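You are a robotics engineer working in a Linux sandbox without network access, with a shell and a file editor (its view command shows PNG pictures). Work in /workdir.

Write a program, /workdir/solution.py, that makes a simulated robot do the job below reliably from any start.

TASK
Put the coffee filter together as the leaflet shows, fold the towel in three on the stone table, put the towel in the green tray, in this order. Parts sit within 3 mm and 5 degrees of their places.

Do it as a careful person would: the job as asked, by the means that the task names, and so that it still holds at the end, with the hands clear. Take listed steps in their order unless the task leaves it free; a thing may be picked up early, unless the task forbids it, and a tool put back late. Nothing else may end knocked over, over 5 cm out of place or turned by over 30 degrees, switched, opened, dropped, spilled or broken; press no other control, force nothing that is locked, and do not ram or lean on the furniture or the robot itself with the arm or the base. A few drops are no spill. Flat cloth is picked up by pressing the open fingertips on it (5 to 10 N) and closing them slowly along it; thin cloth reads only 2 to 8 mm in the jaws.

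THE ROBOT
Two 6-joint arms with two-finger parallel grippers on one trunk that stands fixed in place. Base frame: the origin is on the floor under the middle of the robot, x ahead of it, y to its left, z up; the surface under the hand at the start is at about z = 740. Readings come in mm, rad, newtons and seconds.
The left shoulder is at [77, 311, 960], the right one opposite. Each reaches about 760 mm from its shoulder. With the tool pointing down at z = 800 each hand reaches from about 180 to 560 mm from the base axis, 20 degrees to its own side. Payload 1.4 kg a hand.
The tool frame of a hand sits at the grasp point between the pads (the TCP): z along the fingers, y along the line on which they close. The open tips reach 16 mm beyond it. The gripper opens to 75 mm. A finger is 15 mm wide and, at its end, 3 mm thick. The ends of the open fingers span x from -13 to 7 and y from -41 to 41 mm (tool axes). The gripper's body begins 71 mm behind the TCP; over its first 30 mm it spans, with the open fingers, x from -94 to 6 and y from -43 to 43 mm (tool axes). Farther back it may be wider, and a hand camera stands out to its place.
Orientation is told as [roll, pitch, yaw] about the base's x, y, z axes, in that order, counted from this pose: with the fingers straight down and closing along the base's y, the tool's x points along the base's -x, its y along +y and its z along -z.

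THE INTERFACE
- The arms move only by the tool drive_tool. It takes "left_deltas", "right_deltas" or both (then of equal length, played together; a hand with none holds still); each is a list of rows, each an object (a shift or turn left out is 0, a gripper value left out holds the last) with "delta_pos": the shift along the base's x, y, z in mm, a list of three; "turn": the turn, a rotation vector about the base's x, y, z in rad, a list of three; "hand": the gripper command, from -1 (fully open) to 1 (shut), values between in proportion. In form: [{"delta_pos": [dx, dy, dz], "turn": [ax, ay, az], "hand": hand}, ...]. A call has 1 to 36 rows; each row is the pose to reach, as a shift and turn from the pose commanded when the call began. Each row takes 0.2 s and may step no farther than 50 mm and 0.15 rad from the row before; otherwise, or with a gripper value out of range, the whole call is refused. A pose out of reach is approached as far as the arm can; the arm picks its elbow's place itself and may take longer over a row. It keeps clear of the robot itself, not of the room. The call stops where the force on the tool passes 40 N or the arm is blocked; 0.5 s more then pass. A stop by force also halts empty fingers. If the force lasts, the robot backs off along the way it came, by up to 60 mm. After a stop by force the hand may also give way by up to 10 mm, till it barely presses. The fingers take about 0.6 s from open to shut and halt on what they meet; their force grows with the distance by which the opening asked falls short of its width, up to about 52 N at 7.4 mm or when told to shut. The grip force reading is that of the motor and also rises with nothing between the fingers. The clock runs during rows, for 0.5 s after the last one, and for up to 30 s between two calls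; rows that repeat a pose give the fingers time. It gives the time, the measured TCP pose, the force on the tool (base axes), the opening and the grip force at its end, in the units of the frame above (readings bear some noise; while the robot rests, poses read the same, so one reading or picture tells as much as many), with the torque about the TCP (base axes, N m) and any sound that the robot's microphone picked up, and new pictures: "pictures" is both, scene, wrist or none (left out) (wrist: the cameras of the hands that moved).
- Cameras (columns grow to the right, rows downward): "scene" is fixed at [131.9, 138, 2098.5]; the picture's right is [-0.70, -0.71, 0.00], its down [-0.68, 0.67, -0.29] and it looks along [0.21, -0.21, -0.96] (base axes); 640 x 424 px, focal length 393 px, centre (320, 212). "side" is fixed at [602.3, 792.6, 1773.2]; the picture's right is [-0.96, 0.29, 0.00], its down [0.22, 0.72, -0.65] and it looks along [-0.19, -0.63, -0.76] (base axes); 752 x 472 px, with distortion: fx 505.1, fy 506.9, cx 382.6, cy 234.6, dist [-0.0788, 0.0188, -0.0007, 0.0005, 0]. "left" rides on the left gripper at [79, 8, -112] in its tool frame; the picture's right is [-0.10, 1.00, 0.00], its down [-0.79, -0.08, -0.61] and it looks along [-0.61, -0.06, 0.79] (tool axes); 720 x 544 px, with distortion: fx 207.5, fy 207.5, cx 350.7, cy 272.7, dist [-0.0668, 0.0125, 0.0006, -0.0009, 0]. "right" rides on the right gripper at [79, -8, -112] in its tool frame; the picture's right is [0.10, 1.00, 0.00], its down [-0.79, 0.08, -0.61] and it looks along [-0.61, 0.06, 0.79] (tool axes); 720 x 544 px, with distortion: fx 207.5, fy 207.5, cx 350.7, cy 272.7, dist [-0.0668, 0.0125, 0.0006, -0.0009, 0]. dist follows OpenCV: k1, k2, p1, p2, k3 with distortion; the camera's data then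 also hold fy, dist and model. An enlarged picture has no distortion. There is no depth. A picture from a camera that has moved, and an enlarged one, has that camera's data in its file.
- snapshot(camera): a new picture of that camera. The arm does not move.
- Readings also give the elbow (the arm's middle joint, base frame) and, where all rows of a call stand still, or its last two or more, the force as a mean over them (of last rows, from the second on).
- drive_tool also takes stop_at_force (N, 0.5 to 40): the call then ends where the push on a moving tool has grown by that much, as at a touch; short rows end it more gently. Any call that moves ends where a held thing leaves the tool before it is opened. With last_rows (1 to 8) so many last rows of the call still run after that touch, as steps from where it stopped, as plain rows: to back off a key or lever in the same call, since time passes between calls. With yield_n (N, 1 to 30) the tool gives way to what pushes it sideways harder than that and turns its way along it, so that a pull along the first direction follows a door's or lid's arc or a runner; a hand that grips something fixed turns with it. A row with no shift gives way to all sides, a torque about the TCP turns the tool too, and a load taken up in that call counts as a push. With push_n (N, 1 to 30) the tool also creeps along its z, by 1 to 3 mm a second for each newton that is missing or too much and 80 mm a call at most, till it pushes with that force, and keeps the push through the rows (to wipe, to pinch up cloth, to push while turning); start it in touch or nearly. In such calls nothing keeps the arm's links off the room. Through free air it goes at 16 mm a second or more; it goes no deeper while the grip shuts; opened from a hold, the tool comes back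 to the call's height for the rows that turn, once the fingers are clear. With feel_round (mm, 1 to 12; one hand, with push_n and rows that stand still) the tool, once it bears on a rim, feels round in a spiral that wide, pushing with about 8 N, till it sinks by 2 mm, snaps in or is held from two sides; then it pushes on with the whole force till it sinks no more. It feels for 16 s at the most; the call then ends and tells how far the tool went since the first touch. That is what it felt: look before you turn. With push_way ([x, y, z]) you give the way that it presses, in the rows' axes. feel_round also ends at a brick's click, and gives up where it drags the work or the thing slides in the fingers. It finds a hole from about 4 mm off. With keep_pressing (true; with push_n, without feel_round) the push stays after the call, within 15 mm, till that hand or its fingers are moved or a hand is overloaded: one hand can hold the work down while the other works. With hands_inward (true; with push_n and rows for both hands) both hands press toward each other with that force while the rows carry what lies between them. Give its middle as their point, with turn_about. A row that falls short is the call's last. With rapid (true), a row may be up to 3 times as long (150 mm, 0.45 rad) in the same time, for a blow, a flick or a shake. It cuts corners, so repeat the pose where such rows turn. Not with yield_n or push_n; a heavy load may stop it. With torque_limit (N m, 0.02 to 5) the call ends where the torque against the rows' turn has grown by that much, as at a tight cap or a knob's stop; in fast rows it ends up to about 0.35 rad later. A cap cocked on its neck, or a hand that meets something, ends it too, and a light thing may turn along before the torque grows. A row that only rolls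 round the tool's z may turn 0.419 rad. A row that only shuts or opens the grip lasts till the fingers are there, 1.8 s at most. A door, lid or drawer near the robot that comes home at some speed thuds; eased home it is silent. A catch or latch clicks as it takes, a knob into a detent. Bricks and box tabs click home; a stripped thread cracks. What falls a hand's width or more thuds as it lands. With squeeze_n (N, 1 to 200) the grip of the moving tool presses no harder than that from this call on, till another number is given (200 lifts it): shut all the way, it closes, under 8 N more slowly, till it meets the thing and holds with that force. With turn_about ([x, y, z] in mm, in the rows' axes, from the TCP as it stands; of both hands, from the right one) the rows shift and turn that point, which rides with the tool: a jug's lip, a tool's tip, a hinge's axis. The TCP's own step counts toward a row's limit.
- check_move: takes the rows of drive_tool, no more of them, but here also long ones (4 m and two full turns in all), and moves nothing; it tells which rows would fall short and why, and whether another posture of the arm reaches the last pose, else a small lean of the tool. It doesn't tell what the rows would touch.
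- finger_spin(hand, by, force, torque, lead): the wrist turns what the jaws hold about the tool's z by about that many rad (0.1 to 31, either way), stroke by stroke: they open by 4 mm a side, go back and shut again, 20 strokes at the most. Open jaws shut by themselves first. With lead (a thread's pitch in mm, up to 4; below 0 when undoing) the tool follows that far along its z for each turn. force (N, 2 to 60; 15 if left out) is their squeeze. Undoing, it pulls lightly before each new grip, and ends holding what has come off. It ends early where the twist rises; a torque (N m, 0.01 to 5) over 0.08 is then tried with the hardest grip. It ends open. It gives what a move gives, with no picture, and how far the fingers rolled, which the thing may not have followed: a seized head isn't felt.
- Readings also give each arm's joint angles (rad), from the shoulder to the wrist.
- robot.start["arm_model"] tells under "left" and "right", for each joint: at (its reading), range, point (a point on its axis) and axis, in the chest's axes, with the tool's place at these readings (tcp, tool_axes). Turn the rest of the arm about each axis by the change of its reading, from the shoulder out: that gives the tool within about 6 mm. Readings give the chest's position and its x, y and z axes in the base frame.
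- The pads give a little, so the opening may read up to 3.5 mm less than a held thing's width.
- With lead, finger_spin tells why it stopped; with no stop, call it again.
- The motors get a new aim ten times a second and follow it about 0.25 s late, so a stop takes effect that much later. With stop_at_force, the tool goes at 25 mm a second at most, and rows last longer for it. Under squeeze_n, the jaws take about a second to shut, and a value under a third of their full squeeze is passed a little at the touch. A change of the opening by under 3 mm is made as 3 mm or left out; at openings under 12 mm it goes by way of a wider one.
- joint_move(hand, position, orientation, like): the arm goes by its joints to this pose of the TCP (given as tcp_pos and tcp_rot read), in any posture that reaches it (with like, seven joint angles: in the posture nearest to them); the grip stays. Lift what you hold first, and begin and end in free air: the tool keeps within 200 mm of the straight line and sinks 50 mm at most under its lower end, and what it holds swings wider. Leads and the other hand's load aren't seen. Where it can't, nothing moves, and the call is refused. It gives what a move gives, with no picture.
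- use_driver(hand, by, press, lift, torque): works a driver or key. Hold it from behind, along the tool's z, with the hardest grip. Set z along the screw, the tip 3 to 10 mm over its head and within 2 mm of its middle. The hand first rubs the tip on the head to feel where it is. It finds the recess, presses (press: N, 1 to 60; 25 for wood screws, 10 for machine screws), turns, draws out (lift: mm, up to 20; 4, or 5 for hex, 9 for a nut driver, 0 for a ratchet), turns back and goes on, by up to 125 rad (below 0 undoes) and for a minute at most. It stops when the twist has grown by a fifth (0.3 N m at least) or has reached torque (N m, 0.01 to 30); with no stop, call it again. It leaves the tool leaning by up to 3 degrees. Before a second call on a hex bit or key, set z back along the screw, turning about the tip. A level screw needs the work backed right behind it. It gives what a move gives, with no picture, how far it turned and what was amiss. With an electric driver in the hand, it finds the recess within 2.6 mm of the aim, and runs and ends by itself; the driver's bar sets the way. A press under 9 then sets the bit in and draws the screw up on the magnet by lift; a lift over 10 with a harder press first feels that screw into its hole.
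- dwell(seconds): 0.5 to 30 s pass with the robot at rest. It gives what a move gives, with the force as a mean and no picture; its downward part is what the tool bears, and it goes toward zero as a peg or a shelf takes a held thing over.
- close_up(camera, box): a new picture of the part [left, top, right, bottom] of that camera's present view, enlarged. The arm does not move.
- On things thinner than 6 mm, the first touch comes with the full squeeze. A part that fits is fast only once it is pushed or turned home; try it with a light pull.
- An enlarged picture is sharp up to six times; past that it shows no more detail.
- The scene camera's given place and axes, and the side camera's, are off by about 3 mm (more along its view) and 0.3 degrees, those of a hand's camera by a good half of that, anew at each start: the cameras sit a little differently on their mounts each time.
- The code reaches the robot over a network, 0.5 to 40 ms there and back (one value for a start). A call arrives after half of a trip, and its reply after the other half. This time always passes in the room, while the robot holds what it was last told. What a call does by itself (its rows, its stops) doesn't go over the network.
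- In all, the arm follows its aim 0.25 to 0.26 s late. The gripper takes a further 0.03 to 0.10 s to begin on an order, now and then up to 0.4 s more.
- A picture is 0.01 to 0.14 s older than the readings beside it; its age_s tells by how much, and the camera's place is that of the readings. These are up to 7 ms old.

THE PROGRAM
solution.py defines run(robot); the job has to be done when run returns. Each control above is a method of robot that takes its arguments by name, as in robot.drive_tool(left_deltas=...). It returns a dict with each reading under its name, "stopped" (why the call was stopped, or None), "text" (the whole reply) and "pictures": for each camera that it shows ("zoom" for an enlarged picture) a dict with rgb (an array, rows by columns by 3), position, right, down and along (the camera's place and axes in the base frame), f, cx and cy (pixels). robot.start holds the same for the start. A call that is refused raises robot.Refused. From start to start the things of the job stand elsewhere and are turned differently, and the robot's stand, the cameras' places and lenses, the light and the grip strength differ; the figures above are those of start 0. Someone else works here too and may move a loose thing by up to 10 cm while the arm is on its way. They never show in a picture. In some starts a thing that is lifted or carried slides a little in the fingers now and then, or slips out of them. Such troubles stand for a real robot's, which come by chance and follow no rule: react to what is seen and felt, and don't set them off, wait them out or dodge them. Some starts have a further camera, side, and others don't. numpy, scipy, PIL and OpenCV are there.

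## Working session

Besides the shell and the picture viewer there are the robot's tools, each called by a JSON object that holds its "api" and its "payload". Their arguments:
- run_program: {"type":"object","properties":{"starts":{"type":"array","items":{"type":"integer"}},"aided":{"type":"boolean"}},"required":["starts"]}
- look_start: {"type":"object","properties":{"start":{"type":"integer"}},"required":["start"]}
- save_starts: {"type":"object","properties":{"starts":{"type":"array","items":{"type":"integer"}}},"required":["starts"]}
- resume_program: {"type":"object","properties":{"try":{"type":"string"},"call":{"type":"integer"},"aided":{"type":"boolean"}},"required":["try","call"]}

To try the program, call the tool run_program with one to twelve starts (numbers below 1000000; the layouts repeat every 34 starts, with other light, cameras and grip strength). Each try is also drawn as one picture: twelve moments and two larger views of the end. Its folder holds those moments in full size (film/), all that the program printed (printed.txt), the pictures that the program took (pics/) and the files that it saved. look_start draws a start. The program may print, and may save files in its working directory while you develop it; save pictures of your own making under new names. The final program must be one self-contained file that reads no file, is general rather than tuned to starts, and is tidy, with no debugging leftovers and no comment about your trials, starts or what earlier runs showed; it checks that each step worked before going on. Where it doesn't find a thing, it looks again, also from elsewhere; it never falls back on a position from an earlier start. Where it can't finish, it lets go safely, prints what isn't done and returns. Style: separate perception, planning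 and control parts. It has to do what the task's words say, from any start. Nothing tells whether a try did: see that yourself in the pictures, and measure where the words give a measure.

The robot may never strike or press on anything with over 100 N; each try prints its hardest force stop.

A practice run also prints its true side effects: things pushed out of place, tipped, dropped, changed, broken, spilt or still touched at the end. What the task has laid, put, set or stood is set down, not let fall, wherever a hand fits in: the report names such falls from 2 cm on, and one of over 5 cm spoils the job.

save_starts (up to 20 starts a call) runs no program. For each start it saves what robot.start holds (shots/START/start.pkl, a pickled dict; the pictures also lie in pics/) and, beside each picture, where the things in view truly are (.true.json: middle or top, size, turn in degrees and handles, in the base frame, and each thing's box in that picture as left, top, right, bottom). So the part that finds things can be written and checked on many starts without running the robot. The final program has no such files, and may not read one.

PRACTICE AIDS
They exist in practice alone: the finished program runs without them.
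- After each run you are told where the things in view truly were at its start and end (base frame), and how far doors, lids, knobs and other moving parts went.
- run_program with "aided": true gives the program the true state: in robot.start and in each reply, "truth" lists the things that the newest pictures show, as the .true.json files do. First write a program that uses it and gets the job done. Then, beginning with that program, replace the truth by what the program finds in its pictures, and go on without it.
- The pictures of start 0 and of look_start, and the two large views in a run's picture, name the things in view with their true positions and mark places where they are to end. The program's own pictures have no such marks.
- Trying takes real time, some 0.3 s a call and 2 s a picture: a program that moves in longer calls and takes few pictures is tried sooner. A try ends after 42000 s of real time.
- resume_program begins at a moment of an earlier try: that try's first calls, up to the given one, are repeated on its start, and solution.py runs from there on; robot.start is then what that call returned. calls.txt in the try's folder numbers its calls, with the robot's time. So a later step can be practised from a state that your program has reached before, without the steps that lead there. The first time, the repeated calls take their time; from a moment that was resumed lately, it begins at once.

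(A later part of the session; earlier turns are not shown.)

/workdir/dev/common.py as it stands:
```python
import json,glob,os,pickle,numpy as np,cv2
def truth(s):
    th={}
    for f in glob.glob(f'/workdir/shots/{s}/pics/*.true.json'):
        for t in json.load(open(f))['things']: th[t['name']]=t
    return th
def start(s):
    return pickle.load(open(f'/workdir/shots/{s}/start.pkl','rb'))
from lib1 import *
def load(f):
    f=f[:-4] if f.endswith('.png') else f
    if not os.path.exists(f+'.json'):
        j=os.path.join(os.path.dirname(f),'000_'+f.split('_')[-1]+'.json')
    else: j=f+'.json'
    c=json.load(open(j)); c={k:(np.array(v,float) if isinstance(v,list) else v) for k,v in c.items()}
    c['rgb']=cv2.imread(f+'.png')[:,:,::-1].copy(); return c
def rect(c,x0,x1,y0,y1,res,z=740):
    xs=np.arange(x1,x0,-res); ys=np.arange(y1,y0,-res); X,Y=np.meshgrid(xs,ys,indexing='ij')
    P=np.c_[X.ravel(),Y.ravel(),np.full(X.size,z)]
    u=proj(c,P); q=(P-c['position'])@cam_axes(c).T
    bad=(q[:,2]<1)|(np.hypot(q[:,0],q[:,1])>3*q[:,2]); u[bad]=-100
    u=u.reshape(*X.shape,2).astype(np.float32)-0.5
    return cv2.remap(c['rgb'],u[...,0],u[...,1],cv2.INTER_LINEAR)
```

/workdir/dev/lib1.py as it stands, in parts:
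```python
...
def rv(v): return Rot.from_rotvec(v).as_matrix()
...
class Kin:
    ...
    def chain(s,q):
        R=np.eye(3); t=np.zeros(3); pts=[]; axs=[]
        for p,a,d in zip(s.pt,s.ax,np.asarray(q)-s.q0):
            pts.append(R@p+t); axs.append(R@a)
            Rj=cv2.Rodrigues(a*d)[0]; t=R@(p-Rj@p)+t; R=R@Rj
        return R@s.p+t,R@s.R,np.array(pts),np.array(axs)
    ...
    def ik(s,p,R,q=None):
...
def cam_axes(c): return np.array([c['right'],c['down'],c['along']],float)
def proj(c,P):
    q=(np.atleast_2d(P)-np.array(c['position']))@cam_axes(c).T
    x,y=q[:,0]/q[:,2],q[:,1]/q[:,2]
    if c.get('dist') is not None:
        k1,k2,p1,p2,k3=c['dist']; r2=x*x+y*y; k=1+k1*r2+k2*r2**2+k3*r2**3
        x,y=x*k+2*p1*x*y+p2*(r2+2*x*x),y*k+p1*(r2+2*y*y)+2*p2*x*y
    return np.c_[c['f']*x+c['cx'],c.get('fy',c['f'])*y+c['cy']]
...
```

{"api": "run_program", "payload": {"starts": [10,23,27], "aided": true}}

```text
start 10: the program ran to its end; ended at 101 s after 52 calls; force stops 0; side effects: none; picture: runs/007_start10/film.png
truly, at the start (base frame, mm): plain filter cup middle [511.0, 220.0, 777.0], turned -24.0 degrees; pierced filter chamber middle [294.0, 216.0, 782.0], turned -155.0 degrees; filter plunger middle [509.0, 129.0, 771.0], turned 77.0 degrees; filter lid middle [414.0, 207.0, 761.0], turned 88.0 degrees; towel middle [448.0, -122.0, 766.0], its own corners [[490.0, -137.0, 741.0], [479.0, -233.0, 741.0], [466.0, -190.0, 757.0], [443.0, 1.0, 741.0]], 18% lying open; stone table top [545.0, -100.0, 740.0], turned -90.0 degrees; towel tray top [386.0, -439.0, 744.0], turned -104.0 degrees; coffee filter board middle [379.0, 208.0, 744.0], turned -92.0 degrees; green tray middle [386.0, -439.0, 751.0], turned -104.0 degrees
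truly, at the end (base frame, mm): plain filter cup middle [511.0, 220.0, 777.0], turned -24.0 degrees; pierced filter chamber middle [294.0, 216.0, 782.0], turned -155.0 degrees; filter plunger middle [509.0, 129.0, 771.0], turned 77.0 degrees; filter lid middle [414.0, 207.0, 761.0], turned 88.0 degrees; towel middle [448.0, -122.0, 766.0], its own corners [[490.0, -137.0, 741.0], [479.0, -233.0, 741.0], [466.0, -190.0, 757.0], [443.0, 1.0, 741.0]], 18% lying open; stone table top [545.0, -100.0, 740.0], turned -90.0 degrees; towel tray top [386.0, -439.0, 744.0], turned -104.0 degrees; green tray middle [386.0, -439.0, 751.0], turned -104.0 degrees; coffee filter board middle [379.0, 208.0, 744.0], turned -92.0 degrees

start 23: the program ran to its end; ended at 102 s after 52 calls; force stops 0; side effects: none; picture: runs/007_start23/film.png
truly, at the start (base frame, mm): plain filter cup middle [554.0, 230.0, 774.0], turned -28.0 degrees; pierced filter chamber middle [332.0, 367.0, 782.0], turned -103.0 degrees; filter plunger middle [265.0, 301.0, 773.0], turned -111.0 degrees; filter lid middle [435.0, 310.0, 761.0], turned 80.0 degrees; towel middle [421.0, -11.0, 763.0], its own corners [[475.0, -23.0, 741.0], [427.0, -109.0, 741.0], [452.0, -87.0, 771.0], [406.0, 109.0, 741.0]], 20% lying open; stone table top [545.0, 0.0, 740.0], turned -90.0 degrees; towel tray top [361.0, -253.0, 744.0], turned -102.0 degrees; coffee filter board middle [400.0, 316.0, 744.0], turned -100.0 degrees; green tray middle [361.0, -253.0, 751.0], turned -102.0 degrees
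truly, at the end (base frame, mm): plain filter cup middle [554.0, 230.0, 774.0], turned -28.0 degrees; pierced filter chamber middle [332.0, 367.0, 782.0], turned -103.0 degrees; filter plunger middle [265.0, 301.0, 773.0], turned -111.0 degrees; filter lid middle [435.0, 310.0, 761.0], turned 80.0 degrees; towel middle [421.0, -11.0, 763.0], its own corners [[475.0, -23.0, 741.0], [427.0, -109.0, 741.0], [452.0, -87.0, 771.0], [406.0, 109.0, 741.0]], 20% lying open; stone table top [545.0, 0.0, 740.0], turned -90.0 degrees; towel tray top [361.0, -253.0, 744.0], turned -102.0 degrees; green tray middle [361.0, -253.0, 751.0], turned -102.0 degrees; coffee filter board middle [400.0, 316.0, 744.0], turned -100.0 degrees

start 27: the program ran to its end; ended at 108 s after 52 calls; force stops 0; side effects: none; picture: runs/007_start27/film.png
truly, at the start (base frame, mm): plain filter cup middle [561.0, 306.0, 777.0], turned 25.0 degrees; pierced filter chamber middle [379.0, 333.0, 779.0], turned 113.0 degrees; filter plunger middle [323.0, 207.0, 773.0], turned 38.0 degrees; filter lid middle [463.0, 280.0, 761.0], turned 111.0 degrees; towel middle [450.0, -65.0, 763.0], its own corners [[494.0, -65.0, 741.0], [452.0, -147.0, 741.0], [484.0, -141.0, 759.0], [450.0, 40.0, 741.0]], 20% lying open; stone table top [595.0, -50.0, 740.0], turned -90.0 degrees; towel tray top [430.0, -336.0, 744.0], turned -86.0 degrees; green tray middle [430.0, -336.0, 751.0], turned -86.0 degrees; coffee filter board middle [430.0, 267.0, 744.0], turned -69.0 degrees
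truly, at the end (base frame, mm): plain filter cup middle [561.0, 306.0, 777.0], turned 25.0 degrees; pierced filter chamber middle [379.0, 333.0, 779.0], turned 113.0 degrees; filter plunger middle [323.0, 207.0, 773.0], turned 38.0 degrees; filter lid middle [463.0, 280.0, 761.0], turned 111.0 degrees; towel middle [450.0, -65.0, 763.0], its own corners [[494.0, -65.0, 741.0], [452.0, -147.0, 741.0], [484.0, -141.0, 759.0], [450.0, 40.0, 741.0]], 20% lying open; stone table top [595.0, -50.0, 740.0], turned -90.0 degrees; towel tray top [430.0, -336.0, 744.0], turned -86.0 degrees; green tray middle [430.0, -336.0, 751.0], turned -86.0 degrees; coffee filter board middle [430.0, 267.0, 744.0], turned -69.0 degrees
```

```bash
cd /workdir/runs; grep -v "^ t=" 007_start10/log.txt | cut -c1-600 | head; grep -h "stopped" 007*/log.txt | cut -c1-250 | head -3; cd ../dev; python3 - <<'E'
from common import *
# colour statistics (log ratios) for table / tray / board over all starts
A={k:[] for k in('table','tray','board')}
for s in range(34):
    T=truth(s); st=start(s); c=st['pictures']['scene']; im=cv2.GaussianBlur(c['rgb'],(0,0),1).astype(float)+1
    def samp(t,sx,sy,z):
        a=np.radians(t['yaw']); Rm=np.array([[np.cos(a),-np.sin(a)],[np.sin(a),np.cos(a)]]); p=np.array(t.get('centre',t.get('top')))[:2]+(np.random.rand(400,2)-.5)*[sx,sy]@Rm.T
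        u=proj(c,np.c_[p,np.full(400,z)]).astype(int); u=u[(u[:,0]>=0)&(u[:,0]<640)&(u[:,1]>=0)&(u[:,1]<424)]; v=im[u[:,1],u[:,0]]
        return np.median(np.c_[np.log(v[:,0]/v[:,1]),np.log(v[:,2]/v[:,1]),v[:,1]],0)
    A['table'].append(samp(T['stone table'],800,400,740)); A['tray'].append(samp(T['towel tray'],150,300,744))
    if 'coffee filter board' in T: A['board'].append(samp(T['coffee filter board'],110,280,748))
for k,v in A.items(): print(k,np.percentile(v,[0,15,50,85,100],axis=0).T.round(2).tolist())
E
```

```text
NOTE ['taken']
{'stopped': None, 'text': 'every row is in reach', 'every row is in reach': '', 'truth': [{'name': 'plain filter cup', 'centre': [511.0, 220.0, 777.0], 'size': [56.0, 56.0, 58.0], 'yaw': -24.0, 'tilt': 0, 'foot_top_z': [748.0, 806.0]}, {'name': 'pierced filter chamber', 'centre': [294.0, 216.0, 782.0], 'size': [56.0, 55.0, 68.0], 'yaw': -155.0, 'tilt': 0, 'foot_top_z': [748.0, 816.0]}, {'name': 'filter plunger', 'centre': [509.0, 129.0, 771.0], 'size': [46.0, 46.0, 50.0], 'yaw': 77.0, 'tilt': 19, 'foot_top_z': [739.0, 803.0]}, {'name': 'filter lid', 'centre': [414.0, 207.0, 761.0], 'size': [56
{'stopped': None, 'text': 'left hand would fall short: row 1 (row 1: joint 4 at its end (1 is at the shoulder); short by 544.0 mm and 0.0 rad; no clear posture reaches the last pose from here)', 'left hand would fall short': 'row 1 (row 1: joint 4 at its end (1 is at the shoulder); short by 544.0 mm and 0.0 rad; no clear posture reaches the last pose from here)', 'truth': [{'name': 'plain filter cup', 'centre': [511.0, 220.0, 777.0], 'size': [56.0, 56.0, 58.0], 'yaw': -24.0, 'tilt': 0, 'foot_top_z': [748.0, 806.0]}, {'name': 'pierced filter chamber', 'centre': [294.0, 216.0, 782.0], 'size': [5
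{'stopped': None, 'text': "left hand would fall short: row 1 (row 1: the arm would meet the robot's body; short by 128.0 mm and 0.0 rad; no clear posture reaches the last pose from here)", 'left hand would fall short': "row 1 (row 1: the arm would meet the robot's body; short by 128.0 mm and 0.0 rad; no clear posture reaches the last pose from here)", 'truth': [{'name': 'plain filter cup', 'centre': [511.0, 220.0, 777.0], 'size': [56.0, 56.0, 58.0], 'yaw': -24.0, 'tilt': 0, 'foot_top_z': [748.0, 806.0]}, {'name': 'pierced filter chamber', 'centre': [294.0, 216.0, 782.0], 'size': [56.0, 55.0, 6
{'stopped': None, 'text': "left hand would fall short: row 1 (row 1: the arm would meet the robot's body; short by 178.0 mm and 0.0 rad; no clear posture reaches the last pose from here; it does with the tool turned by [-0.175, 0.192, -0.07] rad about the base axes)", 'left hand would fall short': "row 1 (row 1: the arm would meet the robot's body; short by 178.0 mm and 0.0 rad; no clear posture reaches the last pose from here; it does with the tool turned by [-0.175, 0.192, -0.07] rad about the base axes)", 'truth': [{'name': 'plain filter cup', 'centre': [511.0, 220.0, 777.0], 'size': [56.0,
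{'stopped': None, 'text': 'every row is in reach', 'every row is in reach': '', 'truth': [{'name': 'plain filter cup', 'centre': [511.0, 220.0, 777.0], 'size': [56.0, 56.0, 58.0], 'yaw': -24.0, 'tilt': 0, 'foot_top_z': [748.0, 806.0]}, {'name': 'pier
{'stopped': None, 'text': 'left hand would fall short: row 1 (row 1: joint 4 at its end (1 is at the shoulder); short by 544.0 mm and 0.0 rad; no clear posture reaches the last pose from here)', 'left hand would fall short': 'row 1 (row 1: joint 4 at
{'stopped': None, 'text': "left hand would fall short: row 1 (row 1: the arm would meet the robot's body; short by 128.0 mm and 0.0 rad; no clear posture reaches the last pose from here)", 'left hand would fall short': "row 1 (row 1: the arm would me
table [[0.0, 0.03, 0.08, 0.1, 0.16], [-0.35, -0.17, -0.13, -0.08, -0.03], [62.0, 85.9, 100.0, 112.1, 123.0]]
tray [[-0.66, -0.61, -0.56, -0.48, 0.03], [-0.41, -0.34, -0.3, -0.23, 0.0], [33.0, 50.0, 63.5, 69.0, 97.0]]
board [[0.01, 0.26, 0.3, 0.35, 0.41], [-0.39, -0.32, -0.25, -0.18, 0.06], [38.0, 50.8, 56.5, 61.0, 76.0]]
```

```bash
cd /workdir/dev; cat > cal0.py <<'E'
from common import *
from scipy.optimize import least_squares
from scipy.ndimage import map_coordinates
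def chroma(rgb,sig=0.8):
    im=cv2.GaussianBlur(rgb.astype(np.float32),(0,0),sig)+3
    return np.log(im[...,0]/im[...,1]),np.log(im[...,2]/im[...,1]),np.log(im[...,1])
def sm(x): return np.clip(0.5+x,0,1)
def classes(c):
    lr,lb,g=chroma(c['rgb'])
    X,Y=np.meshgrid(np.linspace(250,650,30),np.linspace(-300,200,30)); P=np.c_[X.ravel(),Y.ravel(),np.full(900,740)]
    q=(P-c['position'])@cam_axes(c).T; u=proj(c,P[np.hypot(q[:,0],q[:,1])<1.8*q[:,2]]).astype(int); h,w=g.shape
    u=u[(u[:,0]>=0)&(u[:,0]<w)&(u[:,1]>=0)&(u[:,1]<h)]; v=np.c_[lr[u[:,1],u[:,0]],lb[u[:,1],u[:,0]],g[u[:,1],u[:,0]]]
    v=v[v[:,2]>np.percentile(v[:,2],50)]; t=np.median(v,0)
    lr=lr-t[0]; lb=lb-t[1]; g=g-t[2]
    table=sm((0.1-abs(lr))/0.08)*sm((0.12-abs(lb))/0.08)*sm((g+0.65)/0.3)
    return dict(tray=sm((-lr-0.25)/0.4),board=sm((lr-0.14)/0.2)*sm((-g-0.15)/0.3),table=table)
SIZE={'tray':(340,180,762,25),'board':(300,130,748,8)}
def outline(name,pose,eye):
    L,W,zt,m=SIZE[name]; x,y,a=pose; e=np.array([np.cos(a),np.sin(a),0]); f=np.array([-e[1],e[0],0]); P=[];T=[];N=[]
    for n,t,d,l in((e,f,L/2,W/2),(-e,f,L/2,W/2),(f,e,W/2,L/2),(-f,e,W/2,L/2)):
        for s in np.arange(-l+m,l-m,8.):
            p=np.array([x,y,0])+n*d+t*s; p[2]=740.5 if (eye-p)@n>0 else zt-0.5
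            P.append(p);T.append(t);N.append(n)
    return np.array(P),np.array(T),np.array(N)
def match(c,cl,name,pose,rng):
    P,T,N=outline(name,pose,c['position']); q=(P-c['position'])@cam_axes(c).T
    ok=np.hypot(q[:,0],q[:,1])<2.0*q[:,2]; P,T,N=P[ok],T[ok],N[ok]
    if not len(P): return np.zeros((0,3)),np.zeros((0,2)),np.zeros((0,2))
    u=proj(c,P); t=proj(c,P+T)-u; n=np.c_[-t[:,1],t[:,0]]; n/=np.linalg.norm(n,axis=1)[:,None]; n*=np.sign(((proj(c,P+N)-u)*n).sum(1))[:,None]
    s=np.arange(-rng-5,rng+5.1,0.5); U=u[:,None]+n[:,None]*s[None,:,None]-0.5
    o=map_coordinates(cl[name],[U[...,1],U[...,0]],order=1); tb=map_coordinates(cl['table'],[U[...,1],U[...,0]],order=1)
    k=10; co=np.cumsum(o,1); ct=np.cumsum(tb,1)
    ins=(co[:,k:-k]-co[:,:-2*k])/k; out=(ct[:,2*k:]-ct[:,k:-k])/k; oo=(co[:,2*k:]-co[:,k:-k])/k
    sc=(ins-oo)*(out>0.3); j=sc.argmax(1); g=sc.max(1)>0.4
    return P[g],(u+n*(s[k:-k][j]+0.25)[:,None])[g],n[g]
def moved(c,x):
    c=dict(c); R=rv(x[3:]); c['position']=c['position']+x[:3]
    for k in('right','down','along'): c[k]=R@c[k]
    return c
def fitcam(c,poses):
    cl=classes(c); x=np.zeros(6)
    for rng,fs in((35,6),(25,4),(12,2),(5,1),(3,.7)):
        M=[match(moved(c,x),cl,n,p,rng) for n,p in poses.items()]; P,u,n=[np.concatenate(a) for a in zip(*M)]
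        f=lambda x: np.r_[((proj(moved(c,x),P)-u)*n).sum(1),x[:3]/30*fs,x[3:]/0.15*fs]
        r=least_squares(f,x,loss='cauchy',f_scale=fs,x_scale=[100]*3+[1]*3); x=r.x
    return x,M,r
def yawof(t): return [t['centre'][0],t['centre'][1],np.radians(t['yaw']+90)]
if __name__=='__main__':
  for s in (10,23,27):
    D=pickle.load(open(f'../runs/007_start{s}/log.pkl','rb')); T=D['truth']
    poses={'tray':yawof(T['green tray']),'board':yawof(T['coffee filter board'])}; ims=[]
    for e in D['log']:
        x,M,r=fitcam(e['pic'],poses); e['x']=x; e['M']=M; e['res']=np.median(abs(r.fun))
        im=e['pic']['rgb'][:,:,::-1].copy(); c=moved(e['pic'],x)
        for (P,u,n) in M:
            for a in u: cv2.circle(im,tuple(a.astype(int)),2,(0,255,255),-1)
            if len(P):
                for a in proj(c,P): cv2.circle(im,tuple(a.astype(int)),1,(255,0,255),-1)
        ims.append(cv2.resize(im,(480,363)))
        if s==10: print(e['h'][0],[len(m[0]) for m in M],'%.2f'%e['res'],x[:3].round(1),np.degrees(x[3:]).round(1))
    pickle.dump(D,open(f'cal{s}.pkl','wb'))
    if s==10: cv2.imwrite('m.png',np.vstack([np.hstack(ims[i:i+4]) for i in (0,24)]))
E
python3 cal0.py | awk 'NR%2==1'
```

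```text
l [0, 36] 0.15 [-21.9   6.1   8.6] [-0.2 -1.7 -0.4]
l [49, 8] 0.21 [  2.2   9.9 -12.2] [2.7 1.3 1. ]
l [97, 73] 0.31 [-2.4  1.7  5.1] [ 1.7 -0.2  0.1]
l [86, 16] 0.24 [ 12.8   8.  -15.4] [0.3 2.2 0.3]
l [72, 0] 0.20 [  3.4  20.6 -11.3] [0.9 0.8 0.8]
l [87, 0] 0.24 [ 4.  17.  -2.7] [ 1.7  0.8 -0.1]
l [86, 81] 0.23 [-5.3 -2.3  4. ] [ 2.1 -0.2 -0.2]
l [108, 31] 0.29 [-6.2  5.   3.1] [1.8 1.3 0.2]
l [79, 0] 0.09 [ 11.7  11.2 -27.3] [ 0.   2.1 -0.3]
l [47, 0] 0.24 [ 2.4 10.  -4.6] [ 0.9 -0.8  3.5]
l [94, 59] 0.28 [-10.1   4.1   1.3] [1.8 0.5 0.1]
r [0, 80] 0.25 [  0.7 -12.1  -4.4] [ 0.6  1.1 -0.5]
r [46, 55] 0.16 [13.8 -1.8 -6.6] [ 1.4  1.8 -0.6]
r [46, 0] 0.16 [0.5 3.1 2.1] [ 0.6  0.9 -1.2]
r [71, 15] 0.16 [16.4 12.6 -3.3] [-1.2  1.6 -2. ]
r [0, 50] 0.20 [-31.5  -3.3 -19. ] [ 2.2 -0.9 -4.9]
r [104, 0] 0.25 [ 4.5  8.6 -1.7] [-0.5  1.1 -1.2]
r [0, 75] 0.24 [ -6.9 -21.5  -3.1] [ 1.1  0.6 -1.6]
r [25, 59] 0.24 [ 4.4 -9.5  0.5] [ 1.4  0.2 -0. ]
r [0, 83] 0.24 [ -7.5 -20.3  -9.6] [ 1.3 -0.1 -1.2]
r [15, 61] 0.22 [-22.9 -12.8  10.9] [-0.3 -0.6 -2.4]
r [54, 8] 0.22 [ 4.7  2.7 -1.8] [-0.2  0.5 -1. ]
```

View /workdir/dev/m.png

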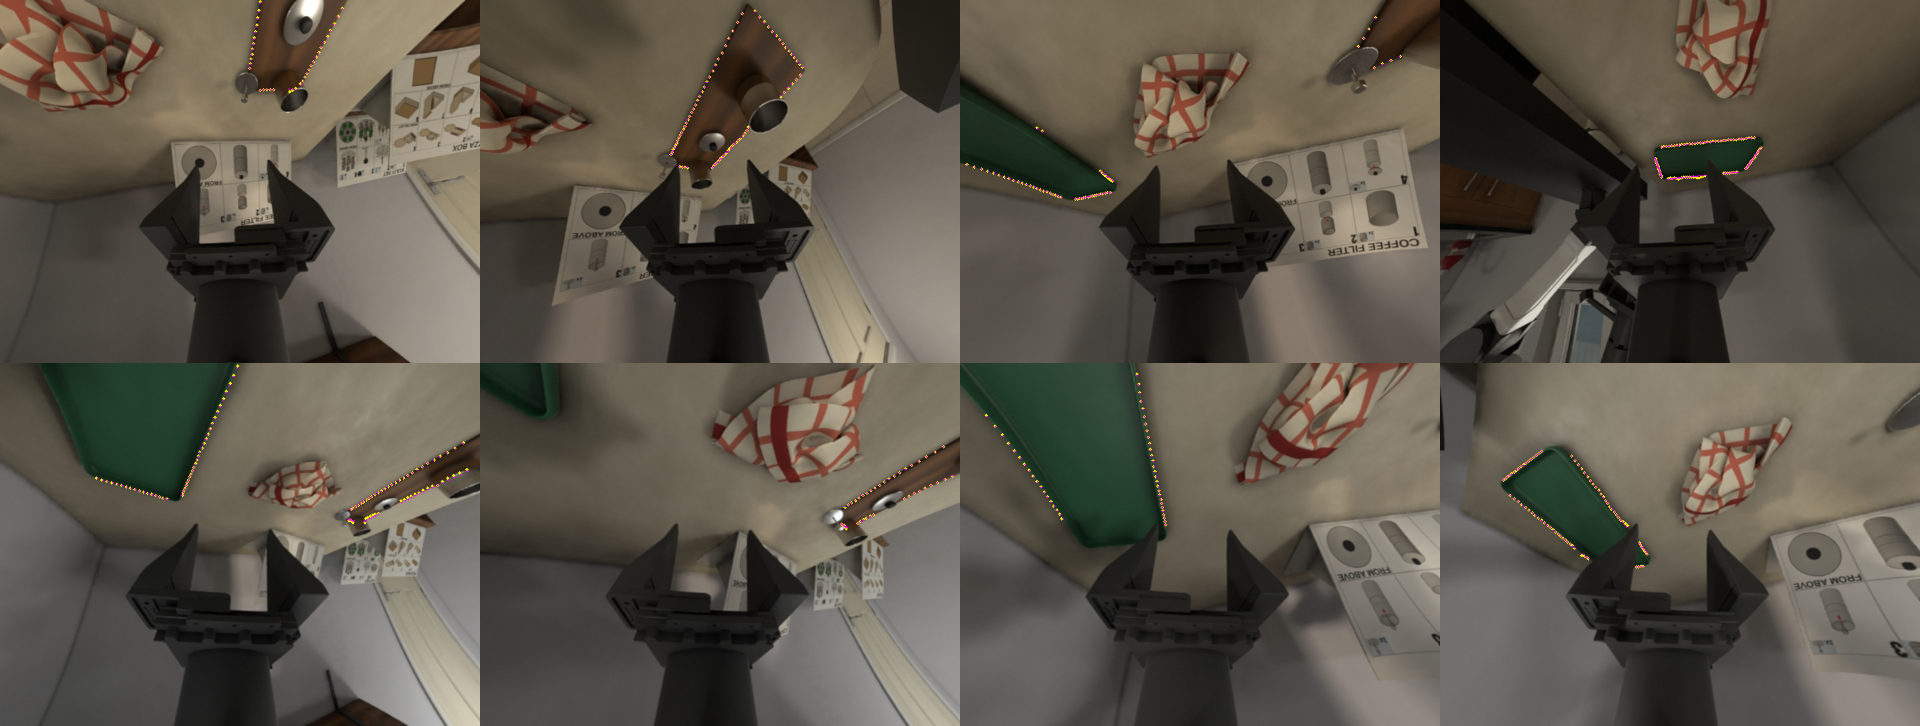

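```bash
cd /workdir/dev; cat > cal1.py <<'E'
from cal0 import *
import sys
def grav(k,q):
    p,R,pts,axs=k.chain(q)
    # rough masses: upper arm, forearm, wrist motors, gripper
    ms=[(1.2,(pts[1]+pts[2])/2,1),(0.9,(pts[2]+pts[3])/2,2),(0.45,pts[4],3),(0.4,pts[5],4),(0.7,p+R@[-35,0,-95],5)]
    t=np.zeros(6)
    for m,c,l in ms:
        for j in range(l+1): t[j]+=np.cross(c-pts[j],[0,0,-9.81e-3*m])@axs[j]
    return t
for s in (10,23,27):
    D=pickle.load(open(f'cal{s}.pkl','rb')); T=D['truth']
    poses={'tray':yawof(T['green tray']),'board':yawof(T['coffee filter board'])}
    for h in ('left','right'):
        k=Kin(D['model'][h],np.array([0,0,960.])); L=[e for e in D['log'] if e['h']==h]
        for e in L:
            e['chain']=k.chain(e['q']); e['g']=grav(k,e['q']); qc,_=k.ik(*e['cmd'],e['q']); e['e']=qc-e['q']
            e['D']=[np.concatenate(a) for a in zip(*e['M'])]
        if s==10 and h=='left': print('g',np.mean([e['g'] for e in L],0),np.std([e['g'] for e in L],0),'fk-read',np.abs([e['chain'][0]-e['pose'][0] for e in L]).max(0))
        def camx(e,v):
            p,R,pts,axs=e['chain']; dq=v[:6]+v[6:12]*e['g']+v[12:18]*np.tanh(e['e']/np.array([.002,.004,.004,.008,.008,.008]))+v[24:30]*np.tanh(e['g']/.05)
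            c=e['pic']['position']; w=dq@axs+R@v[21:24]; t=dq@np.cross(axs,c-pts)+R@v[18:21]
            return np.r_[t,w]
        for name,mask in (('off',[0]),('off+mount',[0,3]),('+grav',[0,1,3]),('+back',[0,2,3]),('+grav+back',[0,1,2,3]),('all',[0,1,2,3,4])):
            idx=np.concatenate([np.arange(6*i,6*i+6) for i in mask]); pri=np.r_[[.05]*6,[.05]*6,[.02]*6,[2]*3,[.004]*3,[.02]*6]
            def f(y):
                v=np.zeros(30); v[idx]=y
                return np.concatenate([((proj(moved(e['pic'],camx(e,v)),e['D'][0])-e['D'][1])*e['D'][2]).sum(1) for e in L if len(e['D'][0])]+[3*y/pri[idx]])
            r=least_squares(f,np.zeros(len(idx)),loss='soft_l1',f_scale=1,x_scale=pri[idx],max_nfev=25); v=np.zeros(30); v[idx]=r.x
            print(s,h[0],'%-11s'%name,'med %.2f p90 %.2f'%(np.median(abs(r.fun)),np.percentile(abs(r.fun),90)),*[np.degrees(v[6*i:6*i+6]).round(1) for i in mask if i!=3 and name in('off','+grav+back','all')])
E
python3 cal1.py
```

```text
g [ 0.     9.529  5.481  0.665 -0.018  0.001] [0.    1.81  0.265 0.271 0.122 0.007] fk-read [0.767 0.612 0.738]
10 l off         med 1.61 p90 5.21 [-0.7  1.6 -1.8  2.3  0.5 -0.4]
10 l off+mount   med 1.55 p90 4.56
10 l +grav       med 1.45 p90 4.42
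10 l +back       med 1.24 p90 3.74
10 l +grav+back  med 1.18 p90 3.23 [0.3 1.1 6.9 1.7 1.4 0.7] [-0.   0.1 -1.8  2.3 -0.4 20. ] [-0.1 -0.2 -0.  -0.  -0.4 -0.4]
10 l all         med 1.15 p90 3.22 [0.4 1.1 6.1 1.5 1.5 0.7] [-0.   0.1 -1.7  2.2  0.9  0.1] [-0.2 -0.2 -0.1 -0.1 -0.5 -0.4] [ 0.   0.1  0.2  0.4 -0.2  1.4]
10 r off         med 1.53 p90 4.57 [-0.5  0.8 -0.4  0.7 -0.5  0.4]
10 r off+mount   med 1.37 p90 4.76
10 r +grav       med 1.35 p90 4.03
10 r +back       med 1.18 p90 4.13
10 r +grav+back  med 1.19 p90 3.93 [-1.   1.5 -0.8  1.1 -0.4  0.3] [-0.   0.  -0.3  1.3 -0.8 -0.7] [ 0.3 -0.2  0.1 -0.1 -0.2 -0.3]
10 r all         med 1.17 p90 3.87 [-0.9  1.5 -0.9  1.1 -0.4  0.3] [ 0.   0.  -0.3  1.3 -0.3 -0.1] [ 0.3 -0.2  0.1 -0.1 -0.2 -0.3] [ 0.   0.1 -0.1  0.1 -0.1 -0.4]
23 l off         med 2.18 p90 7.12 [-1.1  3.4 -3.7  7.8  1.7  4.9]
23 l off+mount   med 2.43 p90 6.70
23 l +grav       med 1.58 p90 6.12
23 l +back       med 1.90 p90 6.38
23 l +grav+back  med 1.64 p90 6.35 [-0.9  9.3 -5.3  7.1  3.   4.4] [ 0.  -0.4 -0.   0.5  2.2 -0.2] [ 0.1  0.1  0.5  0.4  0.2 -0.5]
23 l all         med 1.53 p90 6.30 [-0.9  9.4 -4.7  6.4  2.7  4.2] [-0.  -0.4 -0.   0.6 -0.5  0. ] [ 0.2  0.1  0.5  0.6  0.5 -0.3] [-0.   0.2 -0.2 -0.2  0.6  0.1]
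23 r off         med 1.36 p90 3.15 [-0.5  0.6 -0.4 -0.7 -0.3  4.5]
23 r off+mount   med 1.30 p90 2.94
23 r +grav       med 1.15 p90 2.88
23 r +back       med 1.17 p90 2.78
23 r +grav+back  med 0.96 p90 2.69 [-0.1 -1.6 -0.3 -0.9  0.1  4.6] [ 0.   0.1  0.2 -0.1  0.4 -0. ] [-0.2  0.  -0.  -0.2 -0.3 -0.2]
23 r all         med 0.95 p90 2.66 [-0.1 -1.5 -0.2 -0.8  0.2  4.6] [-0.   0.1  0.2 -0.1  0.1 -0. ] [-0.2  0.  -0.  -0.2 -0.3 -0.2] [-0.  -0.1 -0.  -0.1  0.   0. ]
27 l off         med 1.23 p90 3.12 [ 0.7 -0.2  0.2 -0.6  1.7 -3.9]
27 l off+mount   med 1.10 p90 2.82
27 l +grav       med 1.04 p90 2.62
27 l +back       med 1.02 p90 2.58
27 l +grav+back  med 1.03 p90 2.35 [ 0.9 -1.5  0.2 -1.2  1.8 -3.6] [  0.    0.1   0.1   0.4   0.3 -15.7] [-0.2 -0.2 -0.1 -0.2 -0.1 -0.1]
27 l all         med 1.02 p90 2.34 [ 0.9 -1.3 -0.2 -1.3  1.9 -3.6] [-0.   0.1  0.2  0.2 -0.1 -0.1] [-0.2 -0.2 -0.1 -0.2 -0.1 -0.1] [ 0.  -0.1 -0.   0.2  0.1 -1.3]
27 r off         med 1.11 p90 3.33 [ 1.1 -1.   0.9 -2.5  1.7 -3.5]
27 r off+mount   med 1.12 p90 2.82
27 r +grav       med 1.01 p90 2.68
27 r +back       med 0.89 p90 2.48
27 r +grav+back  med 0.87 p90 2.28 [ 0.9 -3.2  1.7 -3.9  1.6 -3.4] [-0.   0.1  0.2  0.1  1.4  1.8] [-0.1  0.2  0.3 -0.1 -0.1 -0.3]
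27 r all         med 0.86 p90 2.11 [ 0.8 -2.6  0.1 -4.5  1.5 -3.5] [ 0.   0.1  0.5 -0.8  0.2  0.1] [-0.1  0.2  0.3 -0.1 -0.1 -0.3] [ 0.  -0.2  0.   1.   0.1  0.3]
```

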